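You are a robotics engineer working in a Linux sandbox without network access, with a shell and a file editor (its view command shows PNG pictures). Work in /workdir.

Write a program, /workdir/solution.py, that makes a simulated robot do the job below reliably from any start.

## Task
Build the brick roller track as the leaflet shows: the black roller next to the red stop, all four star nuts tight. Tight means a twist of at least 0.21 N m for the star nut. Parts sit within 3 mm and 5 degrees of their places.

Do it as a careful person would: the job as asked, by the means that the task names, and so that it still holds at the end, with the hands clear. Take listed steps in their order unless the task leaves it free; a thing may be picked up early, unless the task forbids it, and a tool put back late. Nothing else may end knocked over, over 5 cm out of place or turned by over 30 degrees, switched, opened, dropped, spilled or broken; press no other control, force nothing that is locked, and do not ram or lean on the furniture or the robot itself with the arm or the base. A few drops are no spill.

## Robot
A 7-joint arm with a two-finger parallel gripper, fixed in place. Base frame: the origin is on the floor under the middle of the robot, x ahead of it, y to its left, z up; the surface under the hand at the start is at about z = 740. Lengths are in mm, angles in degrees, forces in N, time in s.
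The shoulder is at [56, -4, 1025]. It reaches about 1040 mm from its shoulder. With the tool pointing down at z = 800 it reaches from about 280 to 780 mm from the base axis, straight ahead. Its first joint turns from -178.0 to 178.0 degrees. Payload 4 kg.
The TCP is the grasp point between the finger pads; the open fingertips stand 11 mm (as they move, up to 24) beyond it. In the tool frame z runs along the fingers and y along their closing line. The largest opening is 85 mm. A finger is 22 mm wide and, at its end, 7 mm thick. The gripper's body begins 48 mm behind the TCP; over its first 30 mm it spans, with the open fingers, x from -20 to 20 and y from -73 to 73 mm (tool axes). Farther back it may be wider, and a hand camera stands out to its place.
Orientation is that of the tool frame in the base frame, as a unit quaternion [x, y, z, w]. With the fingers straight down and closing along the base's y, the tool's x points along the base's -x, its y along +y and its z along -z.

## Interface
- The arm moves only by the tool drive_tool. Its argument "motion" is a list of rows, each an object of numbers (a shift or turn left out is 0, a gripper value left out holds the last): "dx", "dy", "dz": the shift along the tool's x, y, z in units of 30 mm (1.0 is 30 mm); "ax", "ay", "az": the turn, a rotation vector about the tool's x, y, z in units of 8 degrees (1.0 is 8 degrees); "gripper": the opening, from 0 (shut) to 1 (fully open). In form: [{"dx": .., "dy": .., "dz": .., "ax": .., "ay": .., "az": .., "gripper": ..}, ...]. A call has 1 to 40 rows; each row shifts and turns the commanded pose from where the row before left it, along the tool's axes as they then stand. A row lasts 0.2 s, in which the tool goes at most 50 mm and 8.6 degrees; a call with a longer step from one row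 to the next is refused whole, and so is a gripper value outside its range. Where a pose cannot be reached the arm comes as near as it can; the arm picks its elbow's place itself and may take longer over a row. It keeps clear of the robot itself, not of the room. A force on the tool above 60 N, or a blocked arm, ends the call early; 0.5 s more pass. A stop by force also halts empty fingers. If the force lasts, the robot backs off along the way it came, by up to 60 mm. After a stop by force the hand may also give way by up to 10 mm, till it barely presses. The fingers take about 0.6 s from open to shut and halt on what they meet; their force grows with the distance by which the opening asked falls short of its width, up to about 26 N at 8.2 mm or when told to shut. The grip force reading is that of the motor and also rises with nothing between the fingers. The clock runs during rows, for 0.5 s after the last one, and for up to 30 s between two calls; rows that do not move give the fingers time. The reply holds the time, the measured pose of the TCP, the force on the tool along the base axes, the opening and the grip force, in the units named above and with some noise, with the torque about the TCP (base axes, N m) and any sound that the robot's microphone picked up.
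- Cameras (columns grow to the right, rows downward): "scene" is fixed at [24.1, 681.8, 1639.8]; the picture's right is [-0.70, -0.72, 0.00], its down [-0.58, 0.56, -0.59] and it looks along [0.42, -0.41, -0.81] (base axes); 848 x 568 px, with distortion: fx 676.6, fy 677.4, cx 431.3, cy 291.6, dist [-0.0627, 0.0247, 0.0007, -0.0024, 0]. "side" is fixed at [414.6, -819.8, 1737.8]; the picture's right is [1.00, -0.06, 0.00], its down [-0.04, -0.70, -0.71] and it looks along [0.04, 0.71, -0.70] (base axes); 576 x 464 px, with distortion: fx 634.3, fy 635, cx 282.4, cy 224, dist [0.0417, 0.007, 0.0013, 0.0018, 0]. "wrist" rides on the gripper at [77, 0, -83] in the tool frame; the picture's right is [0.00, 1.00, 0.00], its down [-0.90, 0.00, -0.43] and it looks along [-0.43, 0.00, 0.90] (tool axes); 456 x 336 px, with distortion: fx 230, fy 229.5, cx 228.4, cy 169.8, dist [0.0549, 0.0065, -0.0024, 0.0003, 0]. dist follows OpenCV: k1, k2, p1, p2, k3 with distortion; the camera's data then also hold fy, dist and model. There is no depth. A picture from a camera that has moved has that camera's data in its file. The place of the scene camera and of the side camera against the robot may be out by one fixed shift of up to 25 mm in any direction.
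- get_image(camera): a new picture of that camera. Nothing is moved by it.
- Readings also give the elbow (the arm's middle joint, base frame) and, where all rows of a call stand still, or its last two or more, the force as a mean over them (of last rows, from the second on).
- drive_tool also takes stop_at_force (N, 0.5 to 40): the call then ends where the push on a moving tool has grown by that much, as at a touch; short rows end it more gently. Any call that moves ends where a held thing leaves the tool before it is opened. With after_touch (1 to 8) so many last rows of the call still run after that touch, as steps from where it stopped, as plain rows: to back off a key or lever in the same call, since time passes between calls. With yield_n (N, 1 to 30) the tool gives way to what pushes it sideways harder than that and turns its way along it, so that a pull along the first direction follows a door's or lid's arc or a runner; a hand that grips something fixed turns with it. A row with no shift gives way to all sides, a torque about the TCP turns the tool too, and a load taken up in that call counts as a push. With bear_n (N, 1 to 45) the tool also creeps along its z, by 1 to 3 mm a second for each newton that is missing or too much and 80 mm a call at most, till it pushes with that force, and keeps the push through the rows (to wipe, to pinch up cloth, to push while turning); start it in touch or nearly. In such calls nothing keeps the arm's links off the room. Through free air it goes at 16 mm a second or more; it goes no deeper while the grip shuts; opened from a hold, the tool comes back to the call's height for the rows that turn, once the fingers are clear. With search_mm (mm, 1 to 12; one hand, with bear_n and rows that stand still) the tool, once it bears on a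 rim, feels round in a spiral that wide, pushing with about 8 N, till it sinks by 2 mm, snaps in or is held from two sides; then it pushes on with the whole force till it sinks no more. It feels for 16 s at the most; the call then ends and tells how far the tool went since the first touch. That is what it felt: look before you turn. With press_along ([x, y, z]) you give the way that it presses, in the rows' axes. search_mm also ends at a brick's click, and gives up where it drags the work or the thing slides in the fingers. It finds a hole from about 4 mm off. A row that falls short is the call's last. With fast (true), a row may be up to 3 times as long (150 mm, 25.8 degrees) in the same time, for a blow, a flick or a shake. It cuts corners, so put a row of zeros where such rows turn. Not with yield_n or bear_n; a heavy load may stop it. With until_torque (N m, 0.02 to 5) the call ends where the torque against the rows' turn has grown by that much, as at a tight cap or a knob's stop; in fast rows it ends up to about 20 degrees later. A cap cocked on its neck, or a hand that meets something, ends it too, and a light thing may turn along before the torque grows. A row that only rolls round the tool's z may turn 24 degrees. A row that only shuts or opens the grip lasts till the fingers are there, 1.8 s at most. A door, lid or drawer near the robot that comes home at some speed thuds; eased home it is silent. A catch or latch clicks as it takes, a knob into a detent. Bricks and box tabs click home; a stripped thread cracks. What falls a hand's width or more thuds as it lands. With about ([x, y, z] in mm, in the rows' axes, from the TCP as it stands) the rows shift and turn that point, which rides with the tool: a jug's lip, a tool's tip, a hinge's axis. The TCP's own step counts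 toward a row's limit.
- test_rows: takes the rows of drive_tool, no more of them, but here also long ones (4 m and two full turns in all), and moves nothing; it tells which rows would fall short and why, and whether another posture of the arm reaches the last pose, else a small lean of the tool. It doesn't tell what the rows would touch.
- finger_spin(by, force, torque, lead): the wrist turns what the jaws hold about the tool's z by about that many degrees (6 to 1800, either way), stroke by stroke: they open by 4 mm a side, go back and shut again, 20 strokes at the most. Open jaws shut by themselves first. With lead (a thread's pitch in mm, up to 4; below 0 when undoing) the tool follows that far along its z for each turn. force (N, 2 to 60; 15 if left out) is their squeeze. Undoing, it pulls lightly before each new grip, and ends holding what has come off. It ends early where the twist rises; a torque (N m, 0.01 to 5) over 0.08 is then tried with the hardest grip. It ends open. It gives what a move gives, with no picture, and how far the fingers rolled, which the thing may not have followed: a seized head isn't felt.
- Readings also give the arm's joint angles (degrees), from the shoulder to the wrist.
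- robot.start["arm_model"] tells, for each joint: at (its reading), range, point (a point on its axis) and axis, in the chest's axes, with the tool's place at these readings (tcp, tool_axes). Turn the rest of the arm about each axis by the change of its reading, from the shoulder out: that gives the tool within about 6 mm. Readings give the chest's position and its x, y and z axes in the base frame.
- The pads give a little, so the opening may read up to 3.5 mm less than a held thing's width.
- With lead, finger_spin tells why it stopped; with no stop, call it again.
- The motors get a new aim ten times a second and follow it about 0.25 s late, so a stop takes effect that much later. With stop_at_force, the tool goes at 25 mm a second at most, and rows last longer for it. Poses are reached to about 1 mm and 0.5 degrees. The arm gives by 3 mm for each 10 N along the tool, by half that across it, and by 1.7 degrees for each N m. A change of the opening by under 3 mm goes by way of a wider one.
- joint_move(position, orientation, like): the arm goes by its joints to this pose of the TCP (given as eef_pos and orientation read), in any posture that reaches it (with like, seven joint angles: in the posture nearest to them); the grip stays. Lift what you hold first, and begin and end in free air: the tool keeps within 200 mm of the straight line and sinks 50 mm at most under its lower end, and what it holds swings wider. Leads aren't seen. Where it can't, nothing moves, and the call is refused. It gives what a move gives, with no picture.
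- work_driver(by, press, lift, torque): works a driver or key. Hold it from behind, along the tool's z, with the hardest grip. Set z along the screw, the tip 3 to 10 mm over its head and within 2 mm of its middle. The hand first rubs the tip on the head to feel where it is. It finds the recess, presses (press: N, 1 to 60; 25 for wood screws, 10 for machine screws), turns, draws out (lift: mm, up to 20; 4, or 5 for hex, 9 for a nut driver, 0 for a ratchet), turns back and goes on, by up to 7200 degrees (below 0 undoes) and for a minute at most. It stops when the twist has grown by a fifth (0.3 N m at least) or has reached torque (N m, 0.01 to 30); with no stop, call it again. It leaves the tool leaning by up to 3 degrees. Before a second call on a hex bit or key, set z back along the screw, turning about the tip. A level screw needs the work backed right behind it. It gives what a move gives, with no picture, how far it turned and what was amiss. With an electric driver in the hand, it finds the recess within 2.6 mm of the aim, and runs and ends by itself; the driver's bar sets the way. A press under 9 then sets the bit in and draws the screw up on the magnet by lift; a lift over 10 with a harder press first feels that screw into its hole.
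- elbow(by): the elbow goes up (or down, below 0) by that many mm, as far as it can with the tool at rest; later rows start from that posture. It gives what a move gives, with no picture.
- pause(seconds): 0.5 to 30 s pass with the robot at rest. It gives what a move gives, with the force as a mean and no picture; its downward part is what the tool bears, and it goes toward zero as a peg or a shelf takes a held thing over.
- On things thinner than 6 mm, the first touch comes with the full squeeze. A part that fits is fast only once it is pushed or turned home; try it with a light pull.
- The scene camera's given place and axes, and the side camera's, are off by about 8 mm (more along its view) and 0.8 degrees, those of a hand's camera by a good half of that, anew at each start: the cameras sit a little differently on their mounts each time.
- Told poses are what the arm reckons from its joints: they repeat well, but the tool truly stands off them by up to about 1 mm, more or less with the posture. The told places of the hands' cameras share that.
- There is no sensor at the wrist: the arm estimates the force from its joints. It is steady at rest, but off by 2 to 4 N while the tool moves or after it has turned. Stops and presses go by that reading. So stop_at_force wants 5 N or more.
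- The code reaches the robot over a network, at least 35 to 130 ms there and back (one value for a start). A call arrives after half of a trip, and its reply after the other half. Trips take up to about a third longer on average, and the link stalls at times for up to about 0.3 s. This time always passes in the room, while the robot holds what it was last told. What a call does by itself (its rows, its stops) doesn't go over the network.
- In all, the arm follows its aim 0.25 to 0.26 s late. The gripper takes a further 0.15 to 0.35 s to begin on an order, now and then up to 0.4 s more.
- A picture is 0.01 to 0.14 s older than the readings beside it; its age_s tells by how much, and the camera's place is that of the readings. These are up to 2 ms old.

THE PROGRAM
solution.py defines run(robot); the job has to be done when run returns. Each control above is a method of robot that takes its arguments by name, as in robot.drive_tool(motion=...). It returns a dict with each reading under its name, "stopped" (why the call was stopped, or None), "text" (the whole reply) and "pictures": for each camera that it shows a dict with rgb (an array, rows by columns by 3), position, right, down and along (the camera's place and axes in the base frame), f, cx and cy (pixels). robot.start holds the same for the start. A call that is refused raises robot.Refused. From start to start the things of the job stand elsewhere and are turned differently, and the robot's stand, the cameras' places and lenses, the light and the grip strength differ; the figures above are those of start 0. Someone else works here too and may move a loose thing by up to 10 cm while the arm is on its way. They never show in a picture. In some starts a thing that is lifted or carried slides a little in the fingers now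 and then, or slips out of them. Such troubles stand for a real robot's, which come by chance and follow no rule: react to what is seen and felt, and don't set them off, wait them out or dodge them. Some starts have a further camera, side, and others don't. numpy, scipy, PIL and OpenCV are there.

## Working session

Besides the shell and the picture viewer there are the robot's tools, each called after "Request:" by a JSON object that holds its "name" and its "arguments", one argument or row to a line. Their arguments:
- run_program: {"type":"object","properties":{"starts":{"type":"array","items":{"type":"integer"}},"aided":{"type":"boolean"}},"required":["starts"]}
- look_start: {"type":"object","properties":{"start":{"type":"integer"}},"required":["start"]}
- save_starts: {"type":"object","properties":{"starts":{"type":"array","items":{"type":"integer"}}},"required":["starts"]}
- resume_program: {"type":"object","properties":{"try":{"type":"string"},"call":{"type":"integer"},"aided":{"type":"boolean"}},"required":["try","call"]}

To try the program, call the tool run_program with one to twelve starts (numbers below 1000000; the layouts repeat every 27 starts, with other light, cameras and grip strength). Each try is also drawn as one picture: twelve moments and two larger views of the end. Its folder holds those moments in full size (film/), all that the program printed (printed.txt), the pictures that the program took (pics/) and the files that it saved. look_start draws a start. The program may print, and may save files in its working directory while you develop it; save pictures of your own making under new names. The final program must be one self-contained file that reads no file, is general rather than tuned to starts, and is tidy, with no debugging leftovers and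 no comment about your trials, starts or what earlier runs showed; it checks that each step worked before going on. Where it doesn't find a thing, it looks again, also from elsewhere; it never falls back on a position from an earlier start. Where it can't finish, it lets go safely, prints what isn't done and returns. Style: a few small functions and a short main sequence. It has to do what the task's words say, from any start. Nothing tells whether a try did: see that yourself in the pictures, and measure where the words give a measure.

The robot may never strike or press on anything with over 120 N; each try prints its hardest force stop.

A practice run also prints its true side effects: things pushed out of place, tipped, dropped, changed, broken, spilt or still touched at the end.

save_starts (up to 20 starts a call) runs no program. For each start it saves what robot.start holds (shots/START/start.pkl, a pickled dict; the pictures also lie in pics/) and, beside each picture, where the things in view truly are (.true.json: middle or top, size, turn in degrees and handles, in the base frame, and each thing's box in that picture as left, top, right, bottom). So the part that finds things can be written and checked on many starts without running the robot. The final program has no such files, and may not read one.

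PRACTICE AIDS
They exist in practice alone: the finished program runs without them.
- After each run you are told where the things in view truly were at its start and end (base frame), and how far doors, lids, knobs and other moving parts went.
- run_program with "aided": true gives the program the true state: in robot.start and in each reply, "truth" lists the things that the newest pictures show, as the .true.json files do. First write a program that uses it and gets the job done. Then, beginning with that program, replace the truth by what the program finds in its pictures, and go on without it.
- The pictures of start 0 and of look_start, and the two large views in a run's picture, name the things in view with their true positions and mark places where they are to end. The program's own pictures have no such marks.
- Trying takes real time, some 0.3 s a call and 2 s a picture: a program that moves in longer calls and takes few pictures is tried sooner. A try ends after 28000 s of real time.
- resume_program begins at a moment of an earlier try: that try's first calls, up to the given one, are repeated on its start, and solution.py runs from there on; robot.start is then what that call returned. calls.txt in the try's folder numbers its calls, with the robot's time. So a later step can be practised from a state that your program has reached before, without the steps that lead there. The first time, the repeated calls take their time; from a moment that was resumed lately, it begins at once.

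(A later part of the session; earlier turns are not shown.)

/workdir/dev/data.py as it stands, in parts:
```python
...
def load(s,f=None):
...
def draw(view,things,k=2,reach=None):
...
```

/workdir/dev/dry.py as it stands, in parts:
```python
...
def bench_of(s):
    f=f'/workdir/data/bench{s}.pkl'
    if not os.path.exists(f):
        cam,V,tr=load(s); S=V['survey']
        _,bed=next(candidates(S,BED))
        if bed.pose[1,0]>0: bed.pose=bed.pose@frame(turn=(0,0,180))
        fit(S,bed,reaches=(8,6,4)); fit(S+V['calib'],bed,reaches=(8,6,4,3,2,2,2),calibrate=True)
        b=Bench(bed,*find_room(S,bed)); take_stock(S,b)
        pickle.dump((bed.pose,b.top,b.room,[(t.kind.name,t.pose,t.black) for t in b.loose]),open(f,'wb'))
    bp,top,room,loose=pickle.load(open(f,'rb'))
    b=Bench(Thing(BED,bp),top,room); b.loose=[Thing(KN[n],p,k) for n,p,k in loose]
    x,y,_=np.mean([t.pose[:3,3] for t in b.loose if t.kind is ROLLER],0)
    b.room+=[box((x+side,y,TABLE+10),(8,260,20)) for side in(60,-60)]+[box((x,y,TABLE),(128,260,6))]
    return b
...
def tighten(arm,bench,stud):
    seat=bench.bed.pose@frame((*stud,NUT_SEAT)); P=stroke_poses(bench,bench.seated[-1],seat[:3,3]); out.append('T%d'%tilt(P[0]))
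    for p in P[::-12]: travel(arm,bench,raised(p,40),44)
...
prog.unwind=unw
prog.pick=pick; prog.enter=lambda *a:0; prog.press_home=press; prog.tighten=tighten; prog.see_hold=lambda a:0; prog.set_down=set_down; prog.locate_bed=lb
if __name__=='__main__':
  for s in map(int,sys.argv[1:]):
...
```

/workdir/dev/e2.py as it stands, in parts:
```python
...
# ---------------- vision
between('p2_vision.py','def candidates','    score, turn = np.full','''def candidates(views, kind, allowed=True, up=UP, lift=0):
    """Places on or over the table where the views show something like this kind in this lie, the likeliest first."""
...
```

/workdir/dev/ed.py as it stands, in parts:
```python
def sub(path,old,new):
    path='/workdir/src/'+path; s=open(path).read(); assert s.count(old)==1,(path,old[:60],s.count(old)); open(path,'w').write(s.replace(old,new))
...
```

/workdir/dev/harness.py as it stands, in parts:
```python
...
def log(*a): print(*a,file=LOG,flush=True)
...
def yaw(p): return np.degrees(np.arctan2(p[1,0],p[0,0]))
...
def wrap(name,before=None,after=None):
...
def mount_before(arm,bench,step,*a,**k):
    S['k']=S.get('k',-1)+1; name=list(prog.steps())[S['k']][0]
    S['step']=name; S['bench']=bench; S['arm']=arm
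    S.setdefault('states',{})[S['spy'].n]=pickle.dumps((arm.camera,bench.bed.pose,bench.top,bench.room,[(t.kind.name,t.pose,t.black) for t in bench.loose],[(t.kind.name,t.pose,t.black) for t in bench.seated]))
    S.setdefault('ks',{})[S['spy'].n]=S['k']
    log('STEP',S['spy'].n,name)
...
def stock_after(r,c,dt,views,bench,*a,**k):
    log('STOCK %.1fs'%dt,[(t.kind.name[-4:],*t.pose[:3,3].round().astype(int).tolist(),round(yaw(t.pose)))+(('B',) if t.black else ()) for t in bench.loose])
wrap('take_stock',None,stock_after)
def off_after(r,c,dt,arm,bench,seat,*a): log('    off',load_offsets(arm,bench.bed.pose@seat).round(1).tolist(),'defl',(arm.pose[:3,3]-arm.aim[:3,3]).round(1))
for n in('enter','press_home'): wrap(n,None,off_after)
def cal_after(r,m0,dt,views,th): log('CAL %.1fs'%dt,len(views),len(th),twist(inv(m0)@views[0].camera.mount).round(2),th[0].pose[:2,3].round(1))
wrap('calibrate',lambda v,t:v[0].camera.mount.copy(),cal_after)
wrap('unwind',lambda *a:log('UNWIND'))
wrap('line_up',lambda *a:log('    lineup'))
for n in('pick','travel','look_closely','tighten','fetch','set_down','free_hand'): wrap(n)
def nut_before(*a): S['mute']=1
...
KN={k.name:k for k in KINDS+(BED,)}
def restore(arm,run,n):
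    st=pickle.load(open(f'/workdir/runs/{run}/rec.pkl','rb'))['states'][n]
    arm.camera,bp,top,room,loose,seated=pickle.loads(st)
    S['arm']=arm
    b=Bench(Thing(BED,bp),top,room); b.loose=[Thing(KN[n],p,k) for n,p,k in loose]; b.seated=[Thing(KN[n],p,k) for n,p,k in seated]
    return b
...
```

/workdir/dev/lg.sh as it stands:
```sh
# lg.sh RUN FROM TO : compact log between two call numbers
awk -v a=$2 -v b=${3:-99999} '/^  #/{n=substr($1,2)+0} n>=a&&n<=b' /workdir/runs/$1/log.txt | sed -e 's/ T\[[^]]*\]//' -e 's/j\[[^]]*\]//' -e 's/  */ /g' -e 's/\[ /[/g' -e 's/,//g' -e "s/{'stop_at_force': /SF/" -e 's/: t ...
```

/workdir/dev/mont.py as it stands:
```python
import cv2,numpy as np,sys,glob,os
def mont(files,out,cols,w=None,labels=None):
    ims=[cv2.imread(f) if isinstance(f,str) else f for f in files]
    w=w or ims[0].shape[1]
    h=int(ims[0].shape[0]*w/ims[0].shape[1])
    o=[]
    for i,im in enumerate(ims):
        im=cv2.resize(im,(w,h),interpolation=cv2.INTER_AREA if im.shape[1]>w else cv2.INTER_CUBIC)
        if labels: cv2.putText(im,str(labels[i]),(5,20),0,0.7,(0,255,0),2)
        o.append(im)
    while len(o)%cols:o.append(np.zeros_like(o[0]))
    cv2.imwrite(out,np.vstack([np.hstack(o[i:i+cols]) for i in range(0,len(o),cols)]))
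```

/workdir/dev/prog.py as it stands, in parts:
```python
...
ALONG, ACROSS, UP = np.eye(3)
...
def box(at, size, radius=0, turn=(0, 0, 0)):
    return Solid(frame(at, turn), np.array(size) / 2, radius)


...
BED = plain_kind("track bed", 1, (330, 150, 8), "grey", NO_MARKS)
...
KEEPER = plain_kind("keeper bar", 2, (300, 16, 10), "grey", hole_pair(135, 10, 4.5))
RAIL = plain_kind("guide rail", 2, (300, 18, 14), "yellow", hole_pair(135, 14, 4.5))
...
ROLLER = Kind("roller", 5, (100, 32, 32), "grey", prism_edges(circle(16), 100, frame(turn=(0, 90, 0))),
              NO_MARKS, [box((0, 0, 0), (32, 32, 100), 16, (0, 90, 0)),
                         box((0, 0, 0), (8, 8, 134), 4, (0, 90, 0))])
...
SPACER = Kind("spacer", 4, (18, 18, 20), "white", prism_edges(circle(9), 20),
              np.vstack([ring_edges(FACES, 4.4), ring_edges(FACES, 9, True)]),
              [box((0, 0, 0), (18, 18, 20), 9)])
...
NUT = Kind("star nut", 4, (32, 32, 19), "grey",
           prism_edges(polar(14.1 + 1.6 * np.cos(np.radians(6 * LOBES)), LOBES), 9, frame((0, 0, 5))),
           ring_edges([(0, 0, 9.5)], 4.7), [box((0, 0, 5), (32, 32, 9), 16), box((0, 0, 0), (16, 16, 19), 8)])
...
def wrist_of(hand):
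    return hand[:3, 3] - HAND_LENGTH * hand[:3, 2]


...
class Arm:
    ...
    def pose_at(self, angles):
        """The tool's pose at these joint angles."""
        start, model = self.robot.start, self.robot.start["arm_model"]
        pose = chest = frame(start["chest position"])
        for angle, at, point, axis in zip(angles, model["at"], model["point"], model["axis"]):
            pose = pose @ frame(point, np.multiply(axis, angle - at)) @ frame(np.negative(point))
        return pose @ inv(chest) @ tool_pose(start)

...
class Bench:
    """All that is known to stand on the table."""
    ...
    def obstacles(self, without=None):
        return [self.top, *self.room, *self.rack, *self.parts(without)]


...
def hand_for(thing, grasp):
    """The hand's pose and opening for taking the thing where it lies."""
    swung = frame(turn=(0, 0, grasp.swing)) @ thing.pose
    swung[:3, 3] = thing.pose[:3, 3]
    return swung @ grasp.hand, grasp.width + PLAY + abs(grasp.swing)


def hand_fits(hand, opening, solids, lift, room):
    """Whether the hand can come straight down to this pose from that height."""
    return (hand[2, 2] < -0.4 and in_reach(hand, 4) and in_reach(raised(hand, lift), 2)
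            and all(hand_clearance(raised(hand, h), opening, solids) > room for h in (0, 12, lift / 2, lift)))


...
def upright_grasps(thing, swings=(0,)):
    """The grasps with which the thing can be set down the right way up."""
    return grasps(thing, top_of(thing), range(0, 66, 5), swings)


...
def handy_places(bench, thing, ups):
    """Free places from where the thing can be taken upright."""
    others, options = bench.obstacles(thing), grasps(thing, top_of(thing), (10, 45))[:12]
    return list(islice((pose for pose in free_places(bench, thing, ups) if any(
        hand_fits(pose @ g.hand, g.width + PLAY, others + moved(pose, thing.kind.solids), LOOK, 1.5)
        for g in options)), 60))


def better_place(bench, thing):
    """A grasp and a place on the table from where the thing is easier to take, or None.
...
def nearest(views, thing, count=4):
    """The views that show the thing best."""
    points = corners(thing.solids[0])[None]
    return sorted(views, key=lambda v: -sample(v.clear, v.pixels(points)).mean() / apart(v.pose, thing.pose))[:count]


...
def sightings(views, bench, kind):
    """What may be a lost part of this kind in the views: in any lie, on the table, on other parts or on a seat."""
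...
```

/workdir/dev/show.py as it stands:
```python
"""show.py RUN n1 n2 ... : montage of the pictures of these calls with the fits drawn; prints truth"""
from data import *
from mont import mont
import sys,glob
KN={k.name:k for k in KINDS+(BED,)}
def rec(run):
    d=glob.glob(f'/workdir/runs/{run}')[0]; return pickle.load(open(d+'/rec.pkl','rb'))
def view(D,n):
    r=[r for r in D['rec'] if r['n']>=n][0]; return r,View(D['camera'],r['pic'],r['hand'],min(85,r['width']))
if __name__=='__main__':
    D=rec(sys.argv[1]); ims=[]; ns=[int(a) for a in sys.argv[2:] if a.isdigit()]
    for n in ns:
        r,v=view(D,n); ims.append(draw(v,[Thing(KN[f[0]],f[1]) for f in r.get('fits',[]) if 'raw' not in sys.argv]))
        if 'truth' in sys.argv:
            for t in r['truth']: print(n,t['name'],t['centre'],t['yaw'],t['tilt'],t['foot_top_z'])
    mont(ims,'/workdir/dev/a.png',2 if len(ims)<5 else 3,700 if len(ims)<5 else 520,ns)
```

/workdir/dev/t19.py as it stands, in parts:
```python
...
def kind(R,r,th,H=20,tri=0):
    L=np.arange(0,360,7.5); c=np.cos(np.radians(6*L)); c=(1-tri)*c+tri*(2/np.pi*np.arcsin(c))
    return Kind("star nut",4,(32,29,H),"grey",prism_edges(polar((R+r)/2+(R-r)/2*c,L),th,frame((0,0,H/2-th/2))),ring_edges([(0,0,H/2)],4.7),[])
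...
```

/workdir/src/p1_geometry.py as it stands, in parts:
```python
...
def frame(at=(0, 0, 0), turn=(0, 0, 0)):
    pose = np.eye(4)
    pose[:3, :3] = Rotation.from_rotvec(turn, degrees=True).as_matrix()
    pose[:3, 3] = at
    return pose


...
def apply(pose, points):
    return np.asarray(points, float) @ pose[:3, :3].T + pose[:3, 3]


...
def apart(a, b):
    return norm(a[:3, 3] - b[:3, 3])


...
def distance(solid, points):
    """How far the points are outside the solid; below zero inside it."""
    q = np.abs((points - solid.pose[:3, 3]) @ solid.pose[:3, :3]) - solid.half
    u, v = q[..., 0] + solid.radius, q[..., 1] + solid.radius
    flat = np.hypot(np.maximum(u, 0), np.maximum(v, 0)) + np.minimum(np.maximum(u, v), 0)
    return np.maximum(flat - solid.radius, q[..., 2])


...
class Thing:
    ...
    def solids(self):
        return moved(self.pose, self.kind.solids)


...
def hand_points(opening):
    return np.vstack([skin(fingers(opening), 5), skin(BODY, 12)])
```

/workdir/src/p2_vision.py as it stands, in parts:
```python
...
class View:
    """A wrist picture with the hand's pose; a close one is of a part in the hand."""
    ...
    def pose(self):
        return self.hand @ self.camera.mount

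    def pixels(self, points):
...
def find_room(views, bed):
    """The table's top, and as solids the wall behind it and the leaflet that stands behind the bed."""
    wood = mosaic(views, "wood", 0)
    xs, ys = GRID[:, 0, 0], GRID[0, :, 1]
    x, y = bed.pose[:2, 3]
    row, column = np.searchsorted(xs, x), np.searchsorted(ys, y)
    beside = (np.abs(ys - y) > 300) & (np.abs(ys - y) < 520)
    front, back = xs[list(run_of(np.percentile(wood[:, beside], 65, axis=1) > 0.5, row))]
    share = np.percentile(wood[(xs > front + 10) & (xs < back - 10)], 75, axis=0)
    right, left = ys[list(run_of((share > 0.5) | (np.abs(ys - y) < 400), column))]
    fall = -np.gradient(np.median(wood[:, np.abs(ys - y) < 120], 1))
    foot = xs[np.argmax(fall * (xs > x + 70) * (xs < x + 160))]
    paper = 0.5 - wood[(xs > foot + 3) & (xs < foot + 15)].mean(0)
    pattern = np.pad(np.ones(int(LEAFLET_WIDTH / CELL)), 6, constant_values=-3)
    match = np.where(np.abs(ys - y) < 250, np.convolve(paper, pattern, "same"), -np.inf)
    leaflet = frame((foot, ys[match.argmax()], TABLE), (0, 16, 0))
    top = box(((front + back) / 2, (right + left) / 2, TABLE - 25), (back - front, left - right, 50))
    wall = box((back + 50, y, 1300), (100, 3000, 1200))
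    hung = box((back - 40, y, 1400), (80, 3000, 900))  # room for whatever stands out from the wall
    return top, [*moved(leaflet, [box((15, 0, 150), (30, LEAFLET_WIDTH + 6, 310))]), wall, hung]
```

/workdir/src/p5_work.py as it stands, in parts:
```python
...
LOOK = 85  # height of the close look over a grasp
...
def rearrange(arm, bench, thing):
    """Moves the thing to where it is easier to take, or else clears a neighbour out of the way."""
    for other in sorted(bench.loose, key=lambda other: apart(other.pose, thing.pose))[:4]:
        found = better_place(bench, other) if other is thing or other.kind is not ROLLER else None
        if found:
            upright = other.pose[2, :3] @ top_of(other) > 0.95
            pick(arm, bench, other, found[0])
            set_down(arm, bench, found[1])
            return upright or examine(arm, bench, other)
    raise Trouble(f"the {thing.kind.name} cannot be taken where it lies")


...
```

```bash
cd /workdir/dev; python3 - <<'E'
s=open('harness.py').read()
s=s.replace("bench.top,bench.room,[(t","bench.top,bench.room+bench.rack,[(t")
s=s.replace("b=Bench(Thing(BED,bp),top,room); b.loose","b=mkbench(bp,top,room); b.loose")
s=s.replace("def restore(","""def mkbench(bp,top,room):
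    if len(room)==5: room=[room[1],room[0],box((room[0].pose[0,3]-90,0,1400),(80,3000,900))]+room[2:]
    b=Bench(Thing(BED,bp),top,room[:3]); b.rack=room[3:]; return b
def restore(""")
s=s.replace("wrap('take_stock',None,stock_after)","""wrap('take_stock',None,stock_after)
wrap('find_parts',None,lambda r,c,dt,arm,bench,views:stock_after(r,c,dt,views,bench))
def lie_before(views,thing,others): S['mute']=1; return thing.pose.copy()
def lie_after(r,p0,dt,views,thing,others):
    S['mute']=0; log('    lie %.1fs'%dt,thing.kind.name,len(views),'q%.2f'%r,'from',p0[:3,3].round(),'at',thing.pose[:3,3].round(1),'up',thing.pose[2,:3].round(2),'yaw %.0f'%yaw(thing.pose))
    if REC and len(views)!=4: REC[-1].setdefault('fits',[]).append((thing.kind.name,thing.pose.copy(),p0,r))
wrap('fit_lie',lie_before,lie_after)""")
s=s.replace("'set_down','free_hand')","'set_down','free_hand','rearrange','press_home','look_again')")
open('harness.py','w').write(s)
s=open('show.py').read()
s=s.replace("if __name__","""def mkbench(bp,top,room):
    if len(room)==5: room=[room[1],room[0],box((room[0].pose[0,3]-90,0,1400),(80,3000,900))]+room[2:]
    b=Bench(Thing(BED,bp),top,room[:3]); b.rack=room[3:]; return b
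def state(D,n):
    n=max(k for k in D['states'] if k<=n); cam,bp,top,room,loose,seated=pickle.loads(D['states'][n])
    b=mkbench(bp,top,room); b.loose=[Thing(KN[a],p,k) for a,p,k in loose]; b.seated=[Thing(KN[a],p,k) for a,p,k in seated]
    return b
def views(D,a,b): return [View(D['camera'],r['pic'],r['hand'],min(85,r['width'])) for r in D['rec'] if a<=r['n']<=b]
if __name__""")
open('show.py','w').write(s)
s=open('dry.py').read()
s=s.replace("b=Bench(Thing(BED,bp),top,room); b.loose","b=Bench(Thing(BED,bp),top,[room[1],room[0],box((room[0].pose[0,3]-90,0,1400),(80,3000,900))]); b.loose").replace("b.room+=[box((x+side","b.rack=[box((x+side")
s=s.replace("seat=bench.bed.pose@frame((*stud,NUT_SEAT));","seat=bench.bed.pose@stud;").replace("prog.pick=pick;","prog.examine=lambda *a:0; prog.pick=pick;")
open('dry.py','w').write(s)
E
cat > t25.py <<'E'
from show import *
import time
D=rec('029_start12'); b=state(D,1003); V=views(D,1004,1045); print(len(V),[(t.kind.name,t.pose[:3,3]) for t in b.loose])
b.loose=[t for t in b.loose if t.pose[1,3]>690]
f=prog.fit_lie
def g(v,t,o):
    t0=time.time(); p=t.pose[:3,3].copy(); r=f(v,t,o); print('lie',p,'%.2f'%r,t.pose[:3,3],t.pose[2,:3],'%.1fs'%(time.time()-t0)); return r
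prog.fit_lie=g
for t in sightings(V,b,NUT): print('SIGHT',t.pose[:3,3]); T=t; break
mont([draw(v,[T],4)[max(0,int(v.pixels(T.pose[:3,3])[1]*4)-100):,max(0,int(v.pixels(T.pose[:3,3])[0]*4)-100):][:200,:200] for v in nearest(V,T)],'/workdir/dev/a.png',4,300,range(4))
E
python3 t25.py; (python3 dry.py $(seq 0 13) > o1.txt 2>&1 &); python3 dry.py $(seq 14 26) > o2.txt 2>&1; sleep 20; cat o1.txt o2.txt | cut -c1-330
```

```text
14 [('star nut', array([644.47, 702.87, 749.5 ])), ('star nut', array([561.23, 662.43, 749.5 ]))]
lie [742.  866.  749.5] 0.69 [767.13 871.32 756.12] [0.09 0.82 0.57] 1.8s
SIGHT [767.13 871.32 756.12]
0  6s pl0 pl10 st10 ro10 ro0 ro10 ro10 ro10 ba10 ba35 sp10 sp10 sp10 sp55 ->[502, -310, 750] U sp10 ra10 ra45 nu10 T10 nu10 U T10 nu20 T10 nu45 T10
1 ['star nut'] 3s pl10 pl30 st10 ro10 ro10 ro10 ro10 ro10 ba15 ba35 sp10 sp15 sp10 sp35 ra10 ra45 nu10 T10 nu15 T20 nu30 T10 !!star nut 4: no star nut was found
2  26s pl10 pl10 st10 ro10 ro10 ro10 ro10 ro10 ba15 ba35 sp10 sp10 sp35 U ra10 ->[582, -140, 747] ra10 ->[582, -140, 747] ra10 ->[582, -140, 747] ra10 ->[582, -140, 747] ra10 ->[582, -140, 747] ra10 ->[582, -140, 747] ra10 ->[582, -140, 747] ra10 ->[582, -140, 747] !!spacer 4: the spacer cannot be brought to its seat ra10 ra45 n
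3 ['star nut'] 4s pl10 pl10 st10 ro10 ro5 ro10 ro10 ro10 ba15 ba35 sp10 sp10 sp10 sp35 ra10 ra40 nu10 T10 nu10 T10 nu15 T10 !!star nut 4: no star nut was found
4  3s pl10 pl10 st10 ro10 ro10 ro10 ro10 ro10 ba15 ba35 sp10 sp10 sp10 U sp15 ra10 ra45 U nu10 T10 nu10 T10 nu10 T10 nu15 T10
5  3s pl10 pl0 st10 ro10 ro0 ro10 ro10 ro10 ba15 ba35 sp10 sp10 sp10 sp25 ra10 U ra45 nu10 T10 nu10 T10 nu20 T10 nu40 T10
6  3s pl10 pl10 st10 ro10 ro10 ro10 ro10 ro10 ba15 ba35 sp10 sp10 sp10 sp30 ra10 ra45 nu10 T10 nu20 T10 nu30 T10 nu35 T10
7  4s pl10 pl10 st10 ro10 ro0 ro10 ro10 ro10 ba15 ba35 sp10 sp10 sp10 sp40 ra10 ra45 nu10 T10 nu10 T15 nu15 T10 nu50 T10
8  4s pl10 pl10 st10 ro10 ro10 ro10 ro10 ro10 ba10 ba40s8 ->[386, -152, 745] ba35 sp10 sp10 sp10 sp10 ra10 ra45 nu10 T10 nu10 T10 nu10 T10 nu45 U T10
9  3s pl10 pl10 st10 ro10 ro10 ro10 ro10 ro10 ba15 ba35 sp10 sp10 sp10 sp20 ra10 ra45 nu10 T10 nu30 U T10 nu15 T10 nu25 T10
10  3s pl10 pl10 st10 ro10 ro10 ro10 ro10 ro10 ba10 ba35 sp10 sp10 sp10 sp15 ra10 ra45 nu10 T10 nu10 U T10 nu30 T10 nu50 T10
11 ['star nut'] 3s pl10 pl10 st10 ro10 ro10 ro10 ro10 ro10 ba15 U ba40 sp10 sp10 sp10 sp30 ra10 ra45 nu10 T10 U nu60 U T10 nu45 T10 !!star nut 4: no star nut was found
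12  24s pl10 pl0s-8 ->[604, -254, 760] pl10 st10 ro10 ro10 ro10 ro10 ro10 ba15 ba35 sp10 sp15 sp10 nu10 ->[502, -310, 750] nu10 ->[549, -228, 750] ra10 ->[582, -140, 747] ra10 ->[582, -140, 747] ra10 ->[582, -140, 747] ra10 ->[582, -140, 747] ra10 ->[582, -140, 747] ra10 ->[582, -140, 747] !!spacer 4: the spacer cannot be brough
13 ['spacer'] 2s pl10 pl10 st10 ro10 ro0 ro5 ro10 ro10 ba15 ba35 sp10 sp10 sp15 !!spacer 4: no spacer was found ra10 ra40 nu10 T10 nu10 T10 nu10 T10 nu15 T10
14  16s pl15 pl10 st10 ro10 ro10 ro10 ro10 ro10 ba10 ba35 sp10 sp10 sp45 nu30 ->[502, -310, 750] ra45 ->[439, 541, 747] ra45 ->[439, 541, 747] ra45 ->[439, 541, 747] ra45 ->[439, 541, 747] ra45 ->[439, 541, 747] ra45 ->[439, 541, 747] ra45 ->[439, 541, 747] !!spacer 4: the spacer cannot be brought to its seat ra10 ra45 nu10 T10 
15 ['star nut'] 8s pl10 pl10 st10 ro10 ro10 ro10 ro10 ro10 ba15 nu25 ->[549, -228, 750] sp35 ->[598, 47, 750] ra30 ->[582, -140, 747] sp10 ->[453, -275, 750] sp10 ->[538, 42, 750] sp10 ->[598, 47, 750] sp10 ->[598, 47, 750] sp10 ->[598, 47, 750] !!keeper bar 2: the keeper bar cannot be brought to its seat
16  23s pl10 pl10 st10 ro10 ro5 ro10 ro10 ro10 ba10 ba35 sp10 sp5 U sp30 nu45 ->[442, -382, 750] U nu10 ->[502, -310, 750] ra10 ->[484, 424, 747] ra10 ->[484, 424, 747] ra10 ->[484, 424, 747] ra10 ->[484, 424, 747] ra10 ->[484, 424, 747] ra10 ->[484, 424, 747] !!spacer 4: the spacer cannot be brought to its seat ra10 ra10 nu10 T
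17  2s pl10 pl30 st10 ro10 ro10 ro10 ro10 ro10 ba15 ba35 sp10 sp10 sp10 sp25 ra10 ra45 nu10 T10 nu10 T10 nu20 T10 nu55 T10
18 ['spacer'] 5s pl10 pl10 st10 ro10 ro10 ro10 ro10 ro10 ba15 ba35 sp10 sp35 sp25 !!spacer 4: no spacer was found ra10 ra45 nu10 T10 U nu60 U T10 nu25 T10 nu55 U T10
19 ['star nut'] 3s pl10 pl10 st10 ro10 ro10 ro10 ro10 ro10 ba15 ba35 sp10 sp15 sp20 sp20 ra10 ra45 nu10 T10 nu10 T10 nu30 T10 !!star nut 4: no star nut was found
20  3s pl10 pl25 st10 ro10 ro10 ro10 ro10 ro10 ba10 ba35 sp10 sp10 sp10 sp25 ra10 ra45 nu10 T10 nu10 T10 nu10 T10 nu30 T10
21  3s pl10 pl10 st5 ro10 ro10 ro0 ro10 ro10 ba10 ba35 sp10 sp10 sp10 sp10 ra10 ra45 nu10 T10 nu40 U T10 nu10 T10 nu55 U T10
22  5s pl10 pl10 st10 ro10 ro10 ro10 ro10 ro10 ba15 ba35 sp10 sp10 sp10 sp40 U ra10 ra45 nu10 T10 nu10 T10 nu20 T10 nu35 T10
23  2s pl10 pl10 st10 ro10 ro10 ro10 ro10 ro10 ba15 ba35 sp10 sp10 sp55 U sp10 ra10 ra45 nu10 T10 nu10 T10 nu20 T10 nu25 T10
24  8s pl10 pl10 st10 ro10 ro10 ro10 ro10 ro10 ba15 ba30 sp10 sp10 sp10 sp20 ra10 ra45 U nu10 T10 nu10 T10 nu55 T10 !!star nut 4: the star nut cannot be taken where it lies
25  3s pl10 pl10 st5 ro10 ro10 ro10 ro10 ro10 ba15 ba35 sp10 sp10 sp10 sp40 ra10 ra45 nu10 T10 nu10 T10 nu20 T10 nu30 T10
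26 ['spacer'] 2s pl10 pl25 st10 ro10 ro10 ro10 ro10 ro10 ba35 ba35 sp10 sp15 sp10 !!spacer 4: no spacer was found ra10 ra45 nu10 T10 nu15 T20 nu10 T10 nu25 T10
```

```bash
cd /workdir/dev; sh lg.sh 029_start11 555 560 | cut -c1-200; grep "#557\|#602\|#644" ../runs/029_start11/log.txt | cut -c1-330; python3 - <<'E'
from show import *
D=rec('029_start11'); b=state(D,557); print(b.room[1].pose[:3,3]-b.room[1].half, b.top.pose[:3,3]+b.top.half)
import glob
fs=sorted(glob.glob('/workdir/shots/*/pics/*scene.png')+glob.glob('/workdir/shots/*/*scene.png'),key=lambda f:int(f.split('/')[3])); print(len(fs),fs[:2])
mont([cv2.imread(f)[:330,:620] for f in fs[:28]],'/workdir/dev/a.png',5,330,[f.split('/')[3] for f in fs[:28]])
E
```

```text
 #557 15 t837 [699.7 -122.7 875.5] F[0.4 -0.2 0.1] w44.1 stopped in row 13
TROUBLE in travel stopped in row 13
TROUBLE in pick stopped in row 13
TROUBLE in fetch stopped in row 13
 #558 1 t838 [700.6 -123.7 875.4] F[0.8 -0.1 0.3] w44.1 
 #559 1 t839 [700.8 -123.7 875.4] F[1.3 0.1 0.7] w52.1 
 #560 4 t841 [684.1 -122.2 876.2] F[-0.5 0.3 -0.3] w52.1 stopped in row 2: the arm was blocked (hand on something outside); the commanded pose is now 
TROUBLE in free_hand stopped in row 2: the arm was blocked (hand on something outside); the commanded pose is now the measured one
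  #557 15 t837 [699.7, -122.7, 875.5] F[0.4, -0.2, 0.1] T[0.02, 0.18, -0.12] w44.1 j[12, 69, 69, 44, -50, 92, -85]  stopped in row 13: the force on the tool passed its limit at 60 N (the readings are from after the stop); the commanded pose is now the measured one
  #602 15 t893 [692.1, -129.8, 872.8] F[2.1, 0.4, -0.1] T[0.24, 0.39, -0.31] w43.7 j[11, 64, 56, 48, -37, 85, -82]  stopped in row 14: the arm was blocked (hand on something outside); the commanded pose is now the measured one
  #644 15 t944 [690.8, -127.6, 875.0] F[0.3, -0.5, 0.4] T[0.27, -0.04, -0.29] w43.7 j[11, 64, 57, 48, -39, 86, -87]  stopped in row 13: the arm was blocked; the commanded pose is now the measured one
[  796.   -1201.82   700.  ] [796. 916. 740.]
40 ['/workdir/shots/0/pics/000_scene.png', '/workdir/shots/1/pics/000_scene.png']
```

View /workdir/dev/a.png

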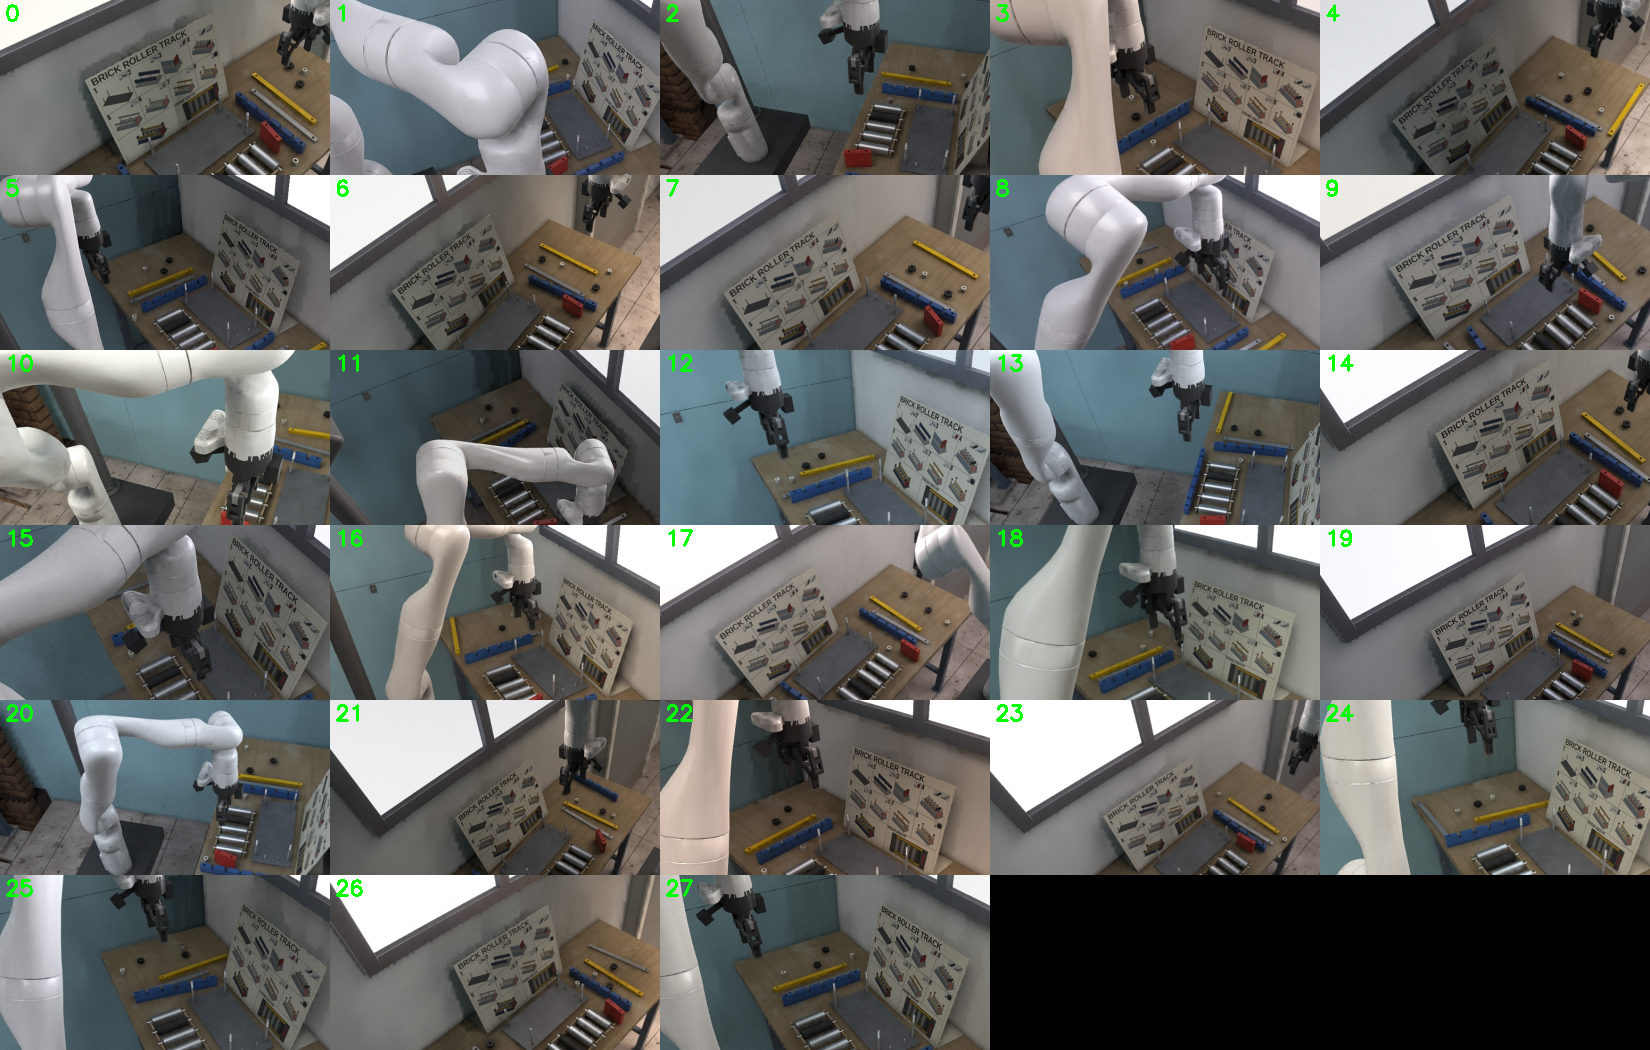

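```bash
cd /workdir/dev; python3 - <<'E'
from show import *
import json
st=pickle.load(open('/workdir/shots/11/start.pkl','rb'))
class R: start=st
a=Arm(R)
for j in ([12,69,69,44,-50,92,-85],[11,64,56,48,-37,85,-82]):
    p=a.pose_at(np.array(j,float)); print(p[:3,3],wrist_of(p),apply(p,hand_points(44))[:,0].max())
for s in (0,7,14,19):
    st=pickle.load(open(f'/workdir/shots/{s}/start.pkl','rb')); c=st['pictures']['scene']; im=c['rgb'].astype(float).mean(-1)
    tr=json.load(open(f'/workdir/shots/{s}/pics/000_scene.true.json')); tr=tr['things'] if isinstance(tr,dict) else tr
    bed=[t for t in tr if t['name']=='track bed'][0]['centre']; wall=bed[0]+240
    zs=np.arange(950,1300,10); P=np.c_[np.full(len(zs),wall),np.full(len(zs),bed[1]+150),zs]-c['position']
    u=P@c['right']/(P@c['along'])*c['f']+c['cx']; v=P@c['down']/(P@c['along'])*c['f']+c['cy']
    print(s,[(int(z),int(im[int(y),int(x)])) for z,x,y in zip(zs,u,v) if 0<=y<im.shape[0] and 0<=x<im.shape[1]][8:28])
E
```

```text
[ 696.34 -122.81  868.25] [ 726.33  -74.01 1172.4 ] 777.9181038952763
[ 690.14 -129.7   871.  ] [ 715.55  -74.48 1174.47] 768.8280384170259
0 [(1030, 115), (1040, 112), (1050, 112), (1060, 113), (1070, 115), (1080, 112), (1090, 105), (1100, 61), (1110, 66), (1120, 68), (1130, 71), (1140, 98), (1150, 90), (1160, 252), (1170, 252), (1180, 252)]
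7 [(1030, 114), (1040, 109), (1050, 102), (1060, 86), (1070, 59), (1080, 60), (1090, 61), (1100, 64), (1110, 111), (1120, 100), (1130, 225), (1140, 225), (1150, 227), (1160, 225), (1170, 225), (1180, 224), (1190, 226), (1200, 226), (1210, 223), (1220, 224)]
14 [(1030, 112), (1040, 109), (1050, 105), (1060, 98), (1070, 93), (1080, 60), (1090, 62), (1100, 65), (1110, 67), (1120, 103), (1130, 95), (1140, 251), (1150, 254), (1160, 252), (1170, 251), (1180, 252), (1190, 250)]
19 [(1030, 100), (1040, 100), (1050, 112), (1060, 112), (1070, 114), (1080, 110), (1090, 110), (1100, 107), (1110, 105), (1120, 92), (1130, 81), (1140, 58), (1150, 61), (1160, 64), (1170, 166), (1180, 85), (1190, 253), (1200, 254), (1210, 253), (1220, 254)]
```

```bash
cd /workdir/dev; cat > e3.py <<'E'
from ed import *
sub('p2_vision.py','box((back - 40, y, 1400), (80, 3000, 900))','box((back - 25, y, 1500), (50, 3000, 880))')
sub('p5_work.py','''    for other in sorted(bench.loose, key=lambda other: apart(other.pose, thing.pose))[:4]:
        found = better_place(bench, other) if other is thing or other.kind is not ROLLER else None
''','''    near = [other for other in bench.loose
            if other is thing or other.kind is not ROLLER and distance(other.solids[0], thing.pose[:3, 3]) < 170]
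    for other in sorted(near, key=lambda other: distance(other.solids[0], thing.pose[:3, 3])):
        found = better_place(bench, other)
''')
E
python3 e3.py; sh build.sh; sed -i 's/box((room\[0\].pose\[0,3\]-90,0,1400),(80,3000,900))/box((room[0].pose[0,3]-75,0,1500),(50,3000,880))/' dry.py show.py harness.py; (python3 dry.py 0 2 12 14 > o1.txt 2>&1 &); python3 dry.py 15 16 24 11 > o2.txt 2>&1; sleep 10; cat o1.txt o2.txt | cut -c1-330
cat > t26.py <<'E'
from show import *
D=rec('029_start15'); b=state(D,257); t=[t for t in b.loose if t.kind is KEEPER][0]
print(t.pose[:3,3],b.top.pose[:3,3]+b.top.half)
for rm in ([],[NUT],[NUT,SPACER],[NUT,SPACER,RAIL]):
    b.loose=[x for x in b.loose if x.kind not in rm]
    H=handy_places(b,t,[UP]); r=better_place(b,t); print([k.name for k in rm],len(H),r and (r[0].swing,r[0].cost,r[1][:3,3]))
    ok=[g for g in upright_grasps(t,range(-40,41,8)) if hand_fits(*hand_for(t,g),b.obstacles(t),LOOK,.2)]; print(len(ok),[(g.swing,round(np.degrees(np.arccos(-g.hand[2,2])))) for g in ok[:10]])
E
python3 t26.py
```

```text
0  3s pl0 pl10 st10 ro10 ro0 ro10 ro10 ro10 ba10 ba35 sp10 sp10 sp10 sp40 ra10 ra45 nu10 T10 nu10 T10 nu20 T10 nu45 T10
2  3s pl10 pl10 st10 ro10 ro10 ro10 ro10 ro10 ba15 ba35 sp10 sp10 U sp45 U sp35 ra10 ra45 nu10 T10 nu10 T10 nu10 T10 nu35 T10
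12  3s pl10 pl0s-8 ->[604, -254, 760] pl10 st10 ro10 ro10 ro10 ro10 ro10 ba15 ba35 sp10 sp15 sp10 sp20 ra10 ra55 nu10 T10 nu15 T20 nu25 T10 nu40 T10
14  4s pl15 pl10 st10 ro10 ro10 ro10 ro10 ro10 ba10 ba35 sp10 sp10 sp45 sp45 ->[502, -310, 750] U sp10 ra10 ra45 nu10 T10 nu10 T10 nu10 T10 nu30 T10
15 ['star nut'] 4s pl10 pl10 st10 ro10 ro10 ro10 ro10 ro10 ba15 nu25 ->[549, -228, 750] sp35 ->[598, 47, 750] ra30 ->[582, -140, 747] !!keeper bar 2: the keeper bar cannot be taken where it lies
16  3s pl10 pl10 st10 ro10 ro5 ro10 ro10 ro10 ba10 ba35 sp10 sp10 sp30 sp35 ra10 ra10 nu10 T10 nu25 T10 nu10 T10 nu20 T10
24  2s pl10 pl10 st10 ro10 ro10 ro10 ro10 ro10 ba15 ba30 sp10 sp10 sp10 sp20 ra10 ra45 nu10 T10 nu30 T10 nu10 T10 nu40 T10
11 ['star nut'] 2s pl10 pl10 st10 ro10 ro10 ro10 ro10 ro10 ba15 ba40 sp10 sp10 sp10 sp30 ra10 ra45 nu10 T10 nu10 U T10 nu45 T10 !!star nut 4: no star nut was found
[575.28 781.59 745.  ] [846. 916. 740.]
[] 9 None
26 [(24, 65), (24, 60), (24, 65), (32, 55), (32, 60), (32, 50), (32, 55), (32, 55), (32, 60), (32, 50)]
['star nut'] 17 None
26 [(24, 65), (24, 60), (24, 65), (32, 55), (32, 60), (32, 50), (32, 55), (32, 55), (32, 60), (32, 50)]
['star nut', 'spacer'] 19 None
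26 [(24, 65), (24, 60), (24, 65), (32, 55), (32, 60), (32, 50), (32, 55), (32, 55), (32, 60), (32, 50)]
['star nut', 'spacer', 'guide rail'] 60 (24, np.float64(81.1), array([ 581.6 , -139.76,  745.  ]))
26 [(24, 65), (24, 60), (24, 65), (32, 55), (32, 60), (32, 50), (32, 55), (32, 55), (32, 60), (32, 50)]
```

```bash
cd /workdir; ls; ls dev | head -80; wc -l src/*.py
```

```text
data
dev
pics
runs
shots
solution.py
src
start0
__pycache__
a.png
acc.py
arm0.py
b.png
ba.py
ba1.npy
ba1.py
ba2.py
build.sh
cl.py
data.py
drops.py
dry.py
e1.py
e2.py
e3.py
ed.py
geo.py
harness.py
hold.py
hold2.py
lg.sh
lib0.py
lj.sh
m0.png
m1.png
m2.png
mont.py
o1.txt
o2.txt
prog.py
ref.pkl
show.py
slides.py
sm.sh
src_027
src_029
t1.py
t10.py
t11.py
t12.py
t13.py
t14.py
t15.py
t16.py
t17.py
t18.py
t19.py
t2.py
t20.py
t21.py
t22.py
t23.py
t24.py
t25.py
t26.py
t3.py
t4.py
t5.py
t6.py
t7.py
t8.py
t9.py
tr.sh
tt.py
wrapper.py
  285 src/p1_geometry.py
  298 src/p2_vision.py
  152 src/p3_arm.py
  212 src/p4_plan.py
  377 src/p5_work.py
   63 src/p6_nuts.py
   67 src/p7_main.py
 1454 total
```

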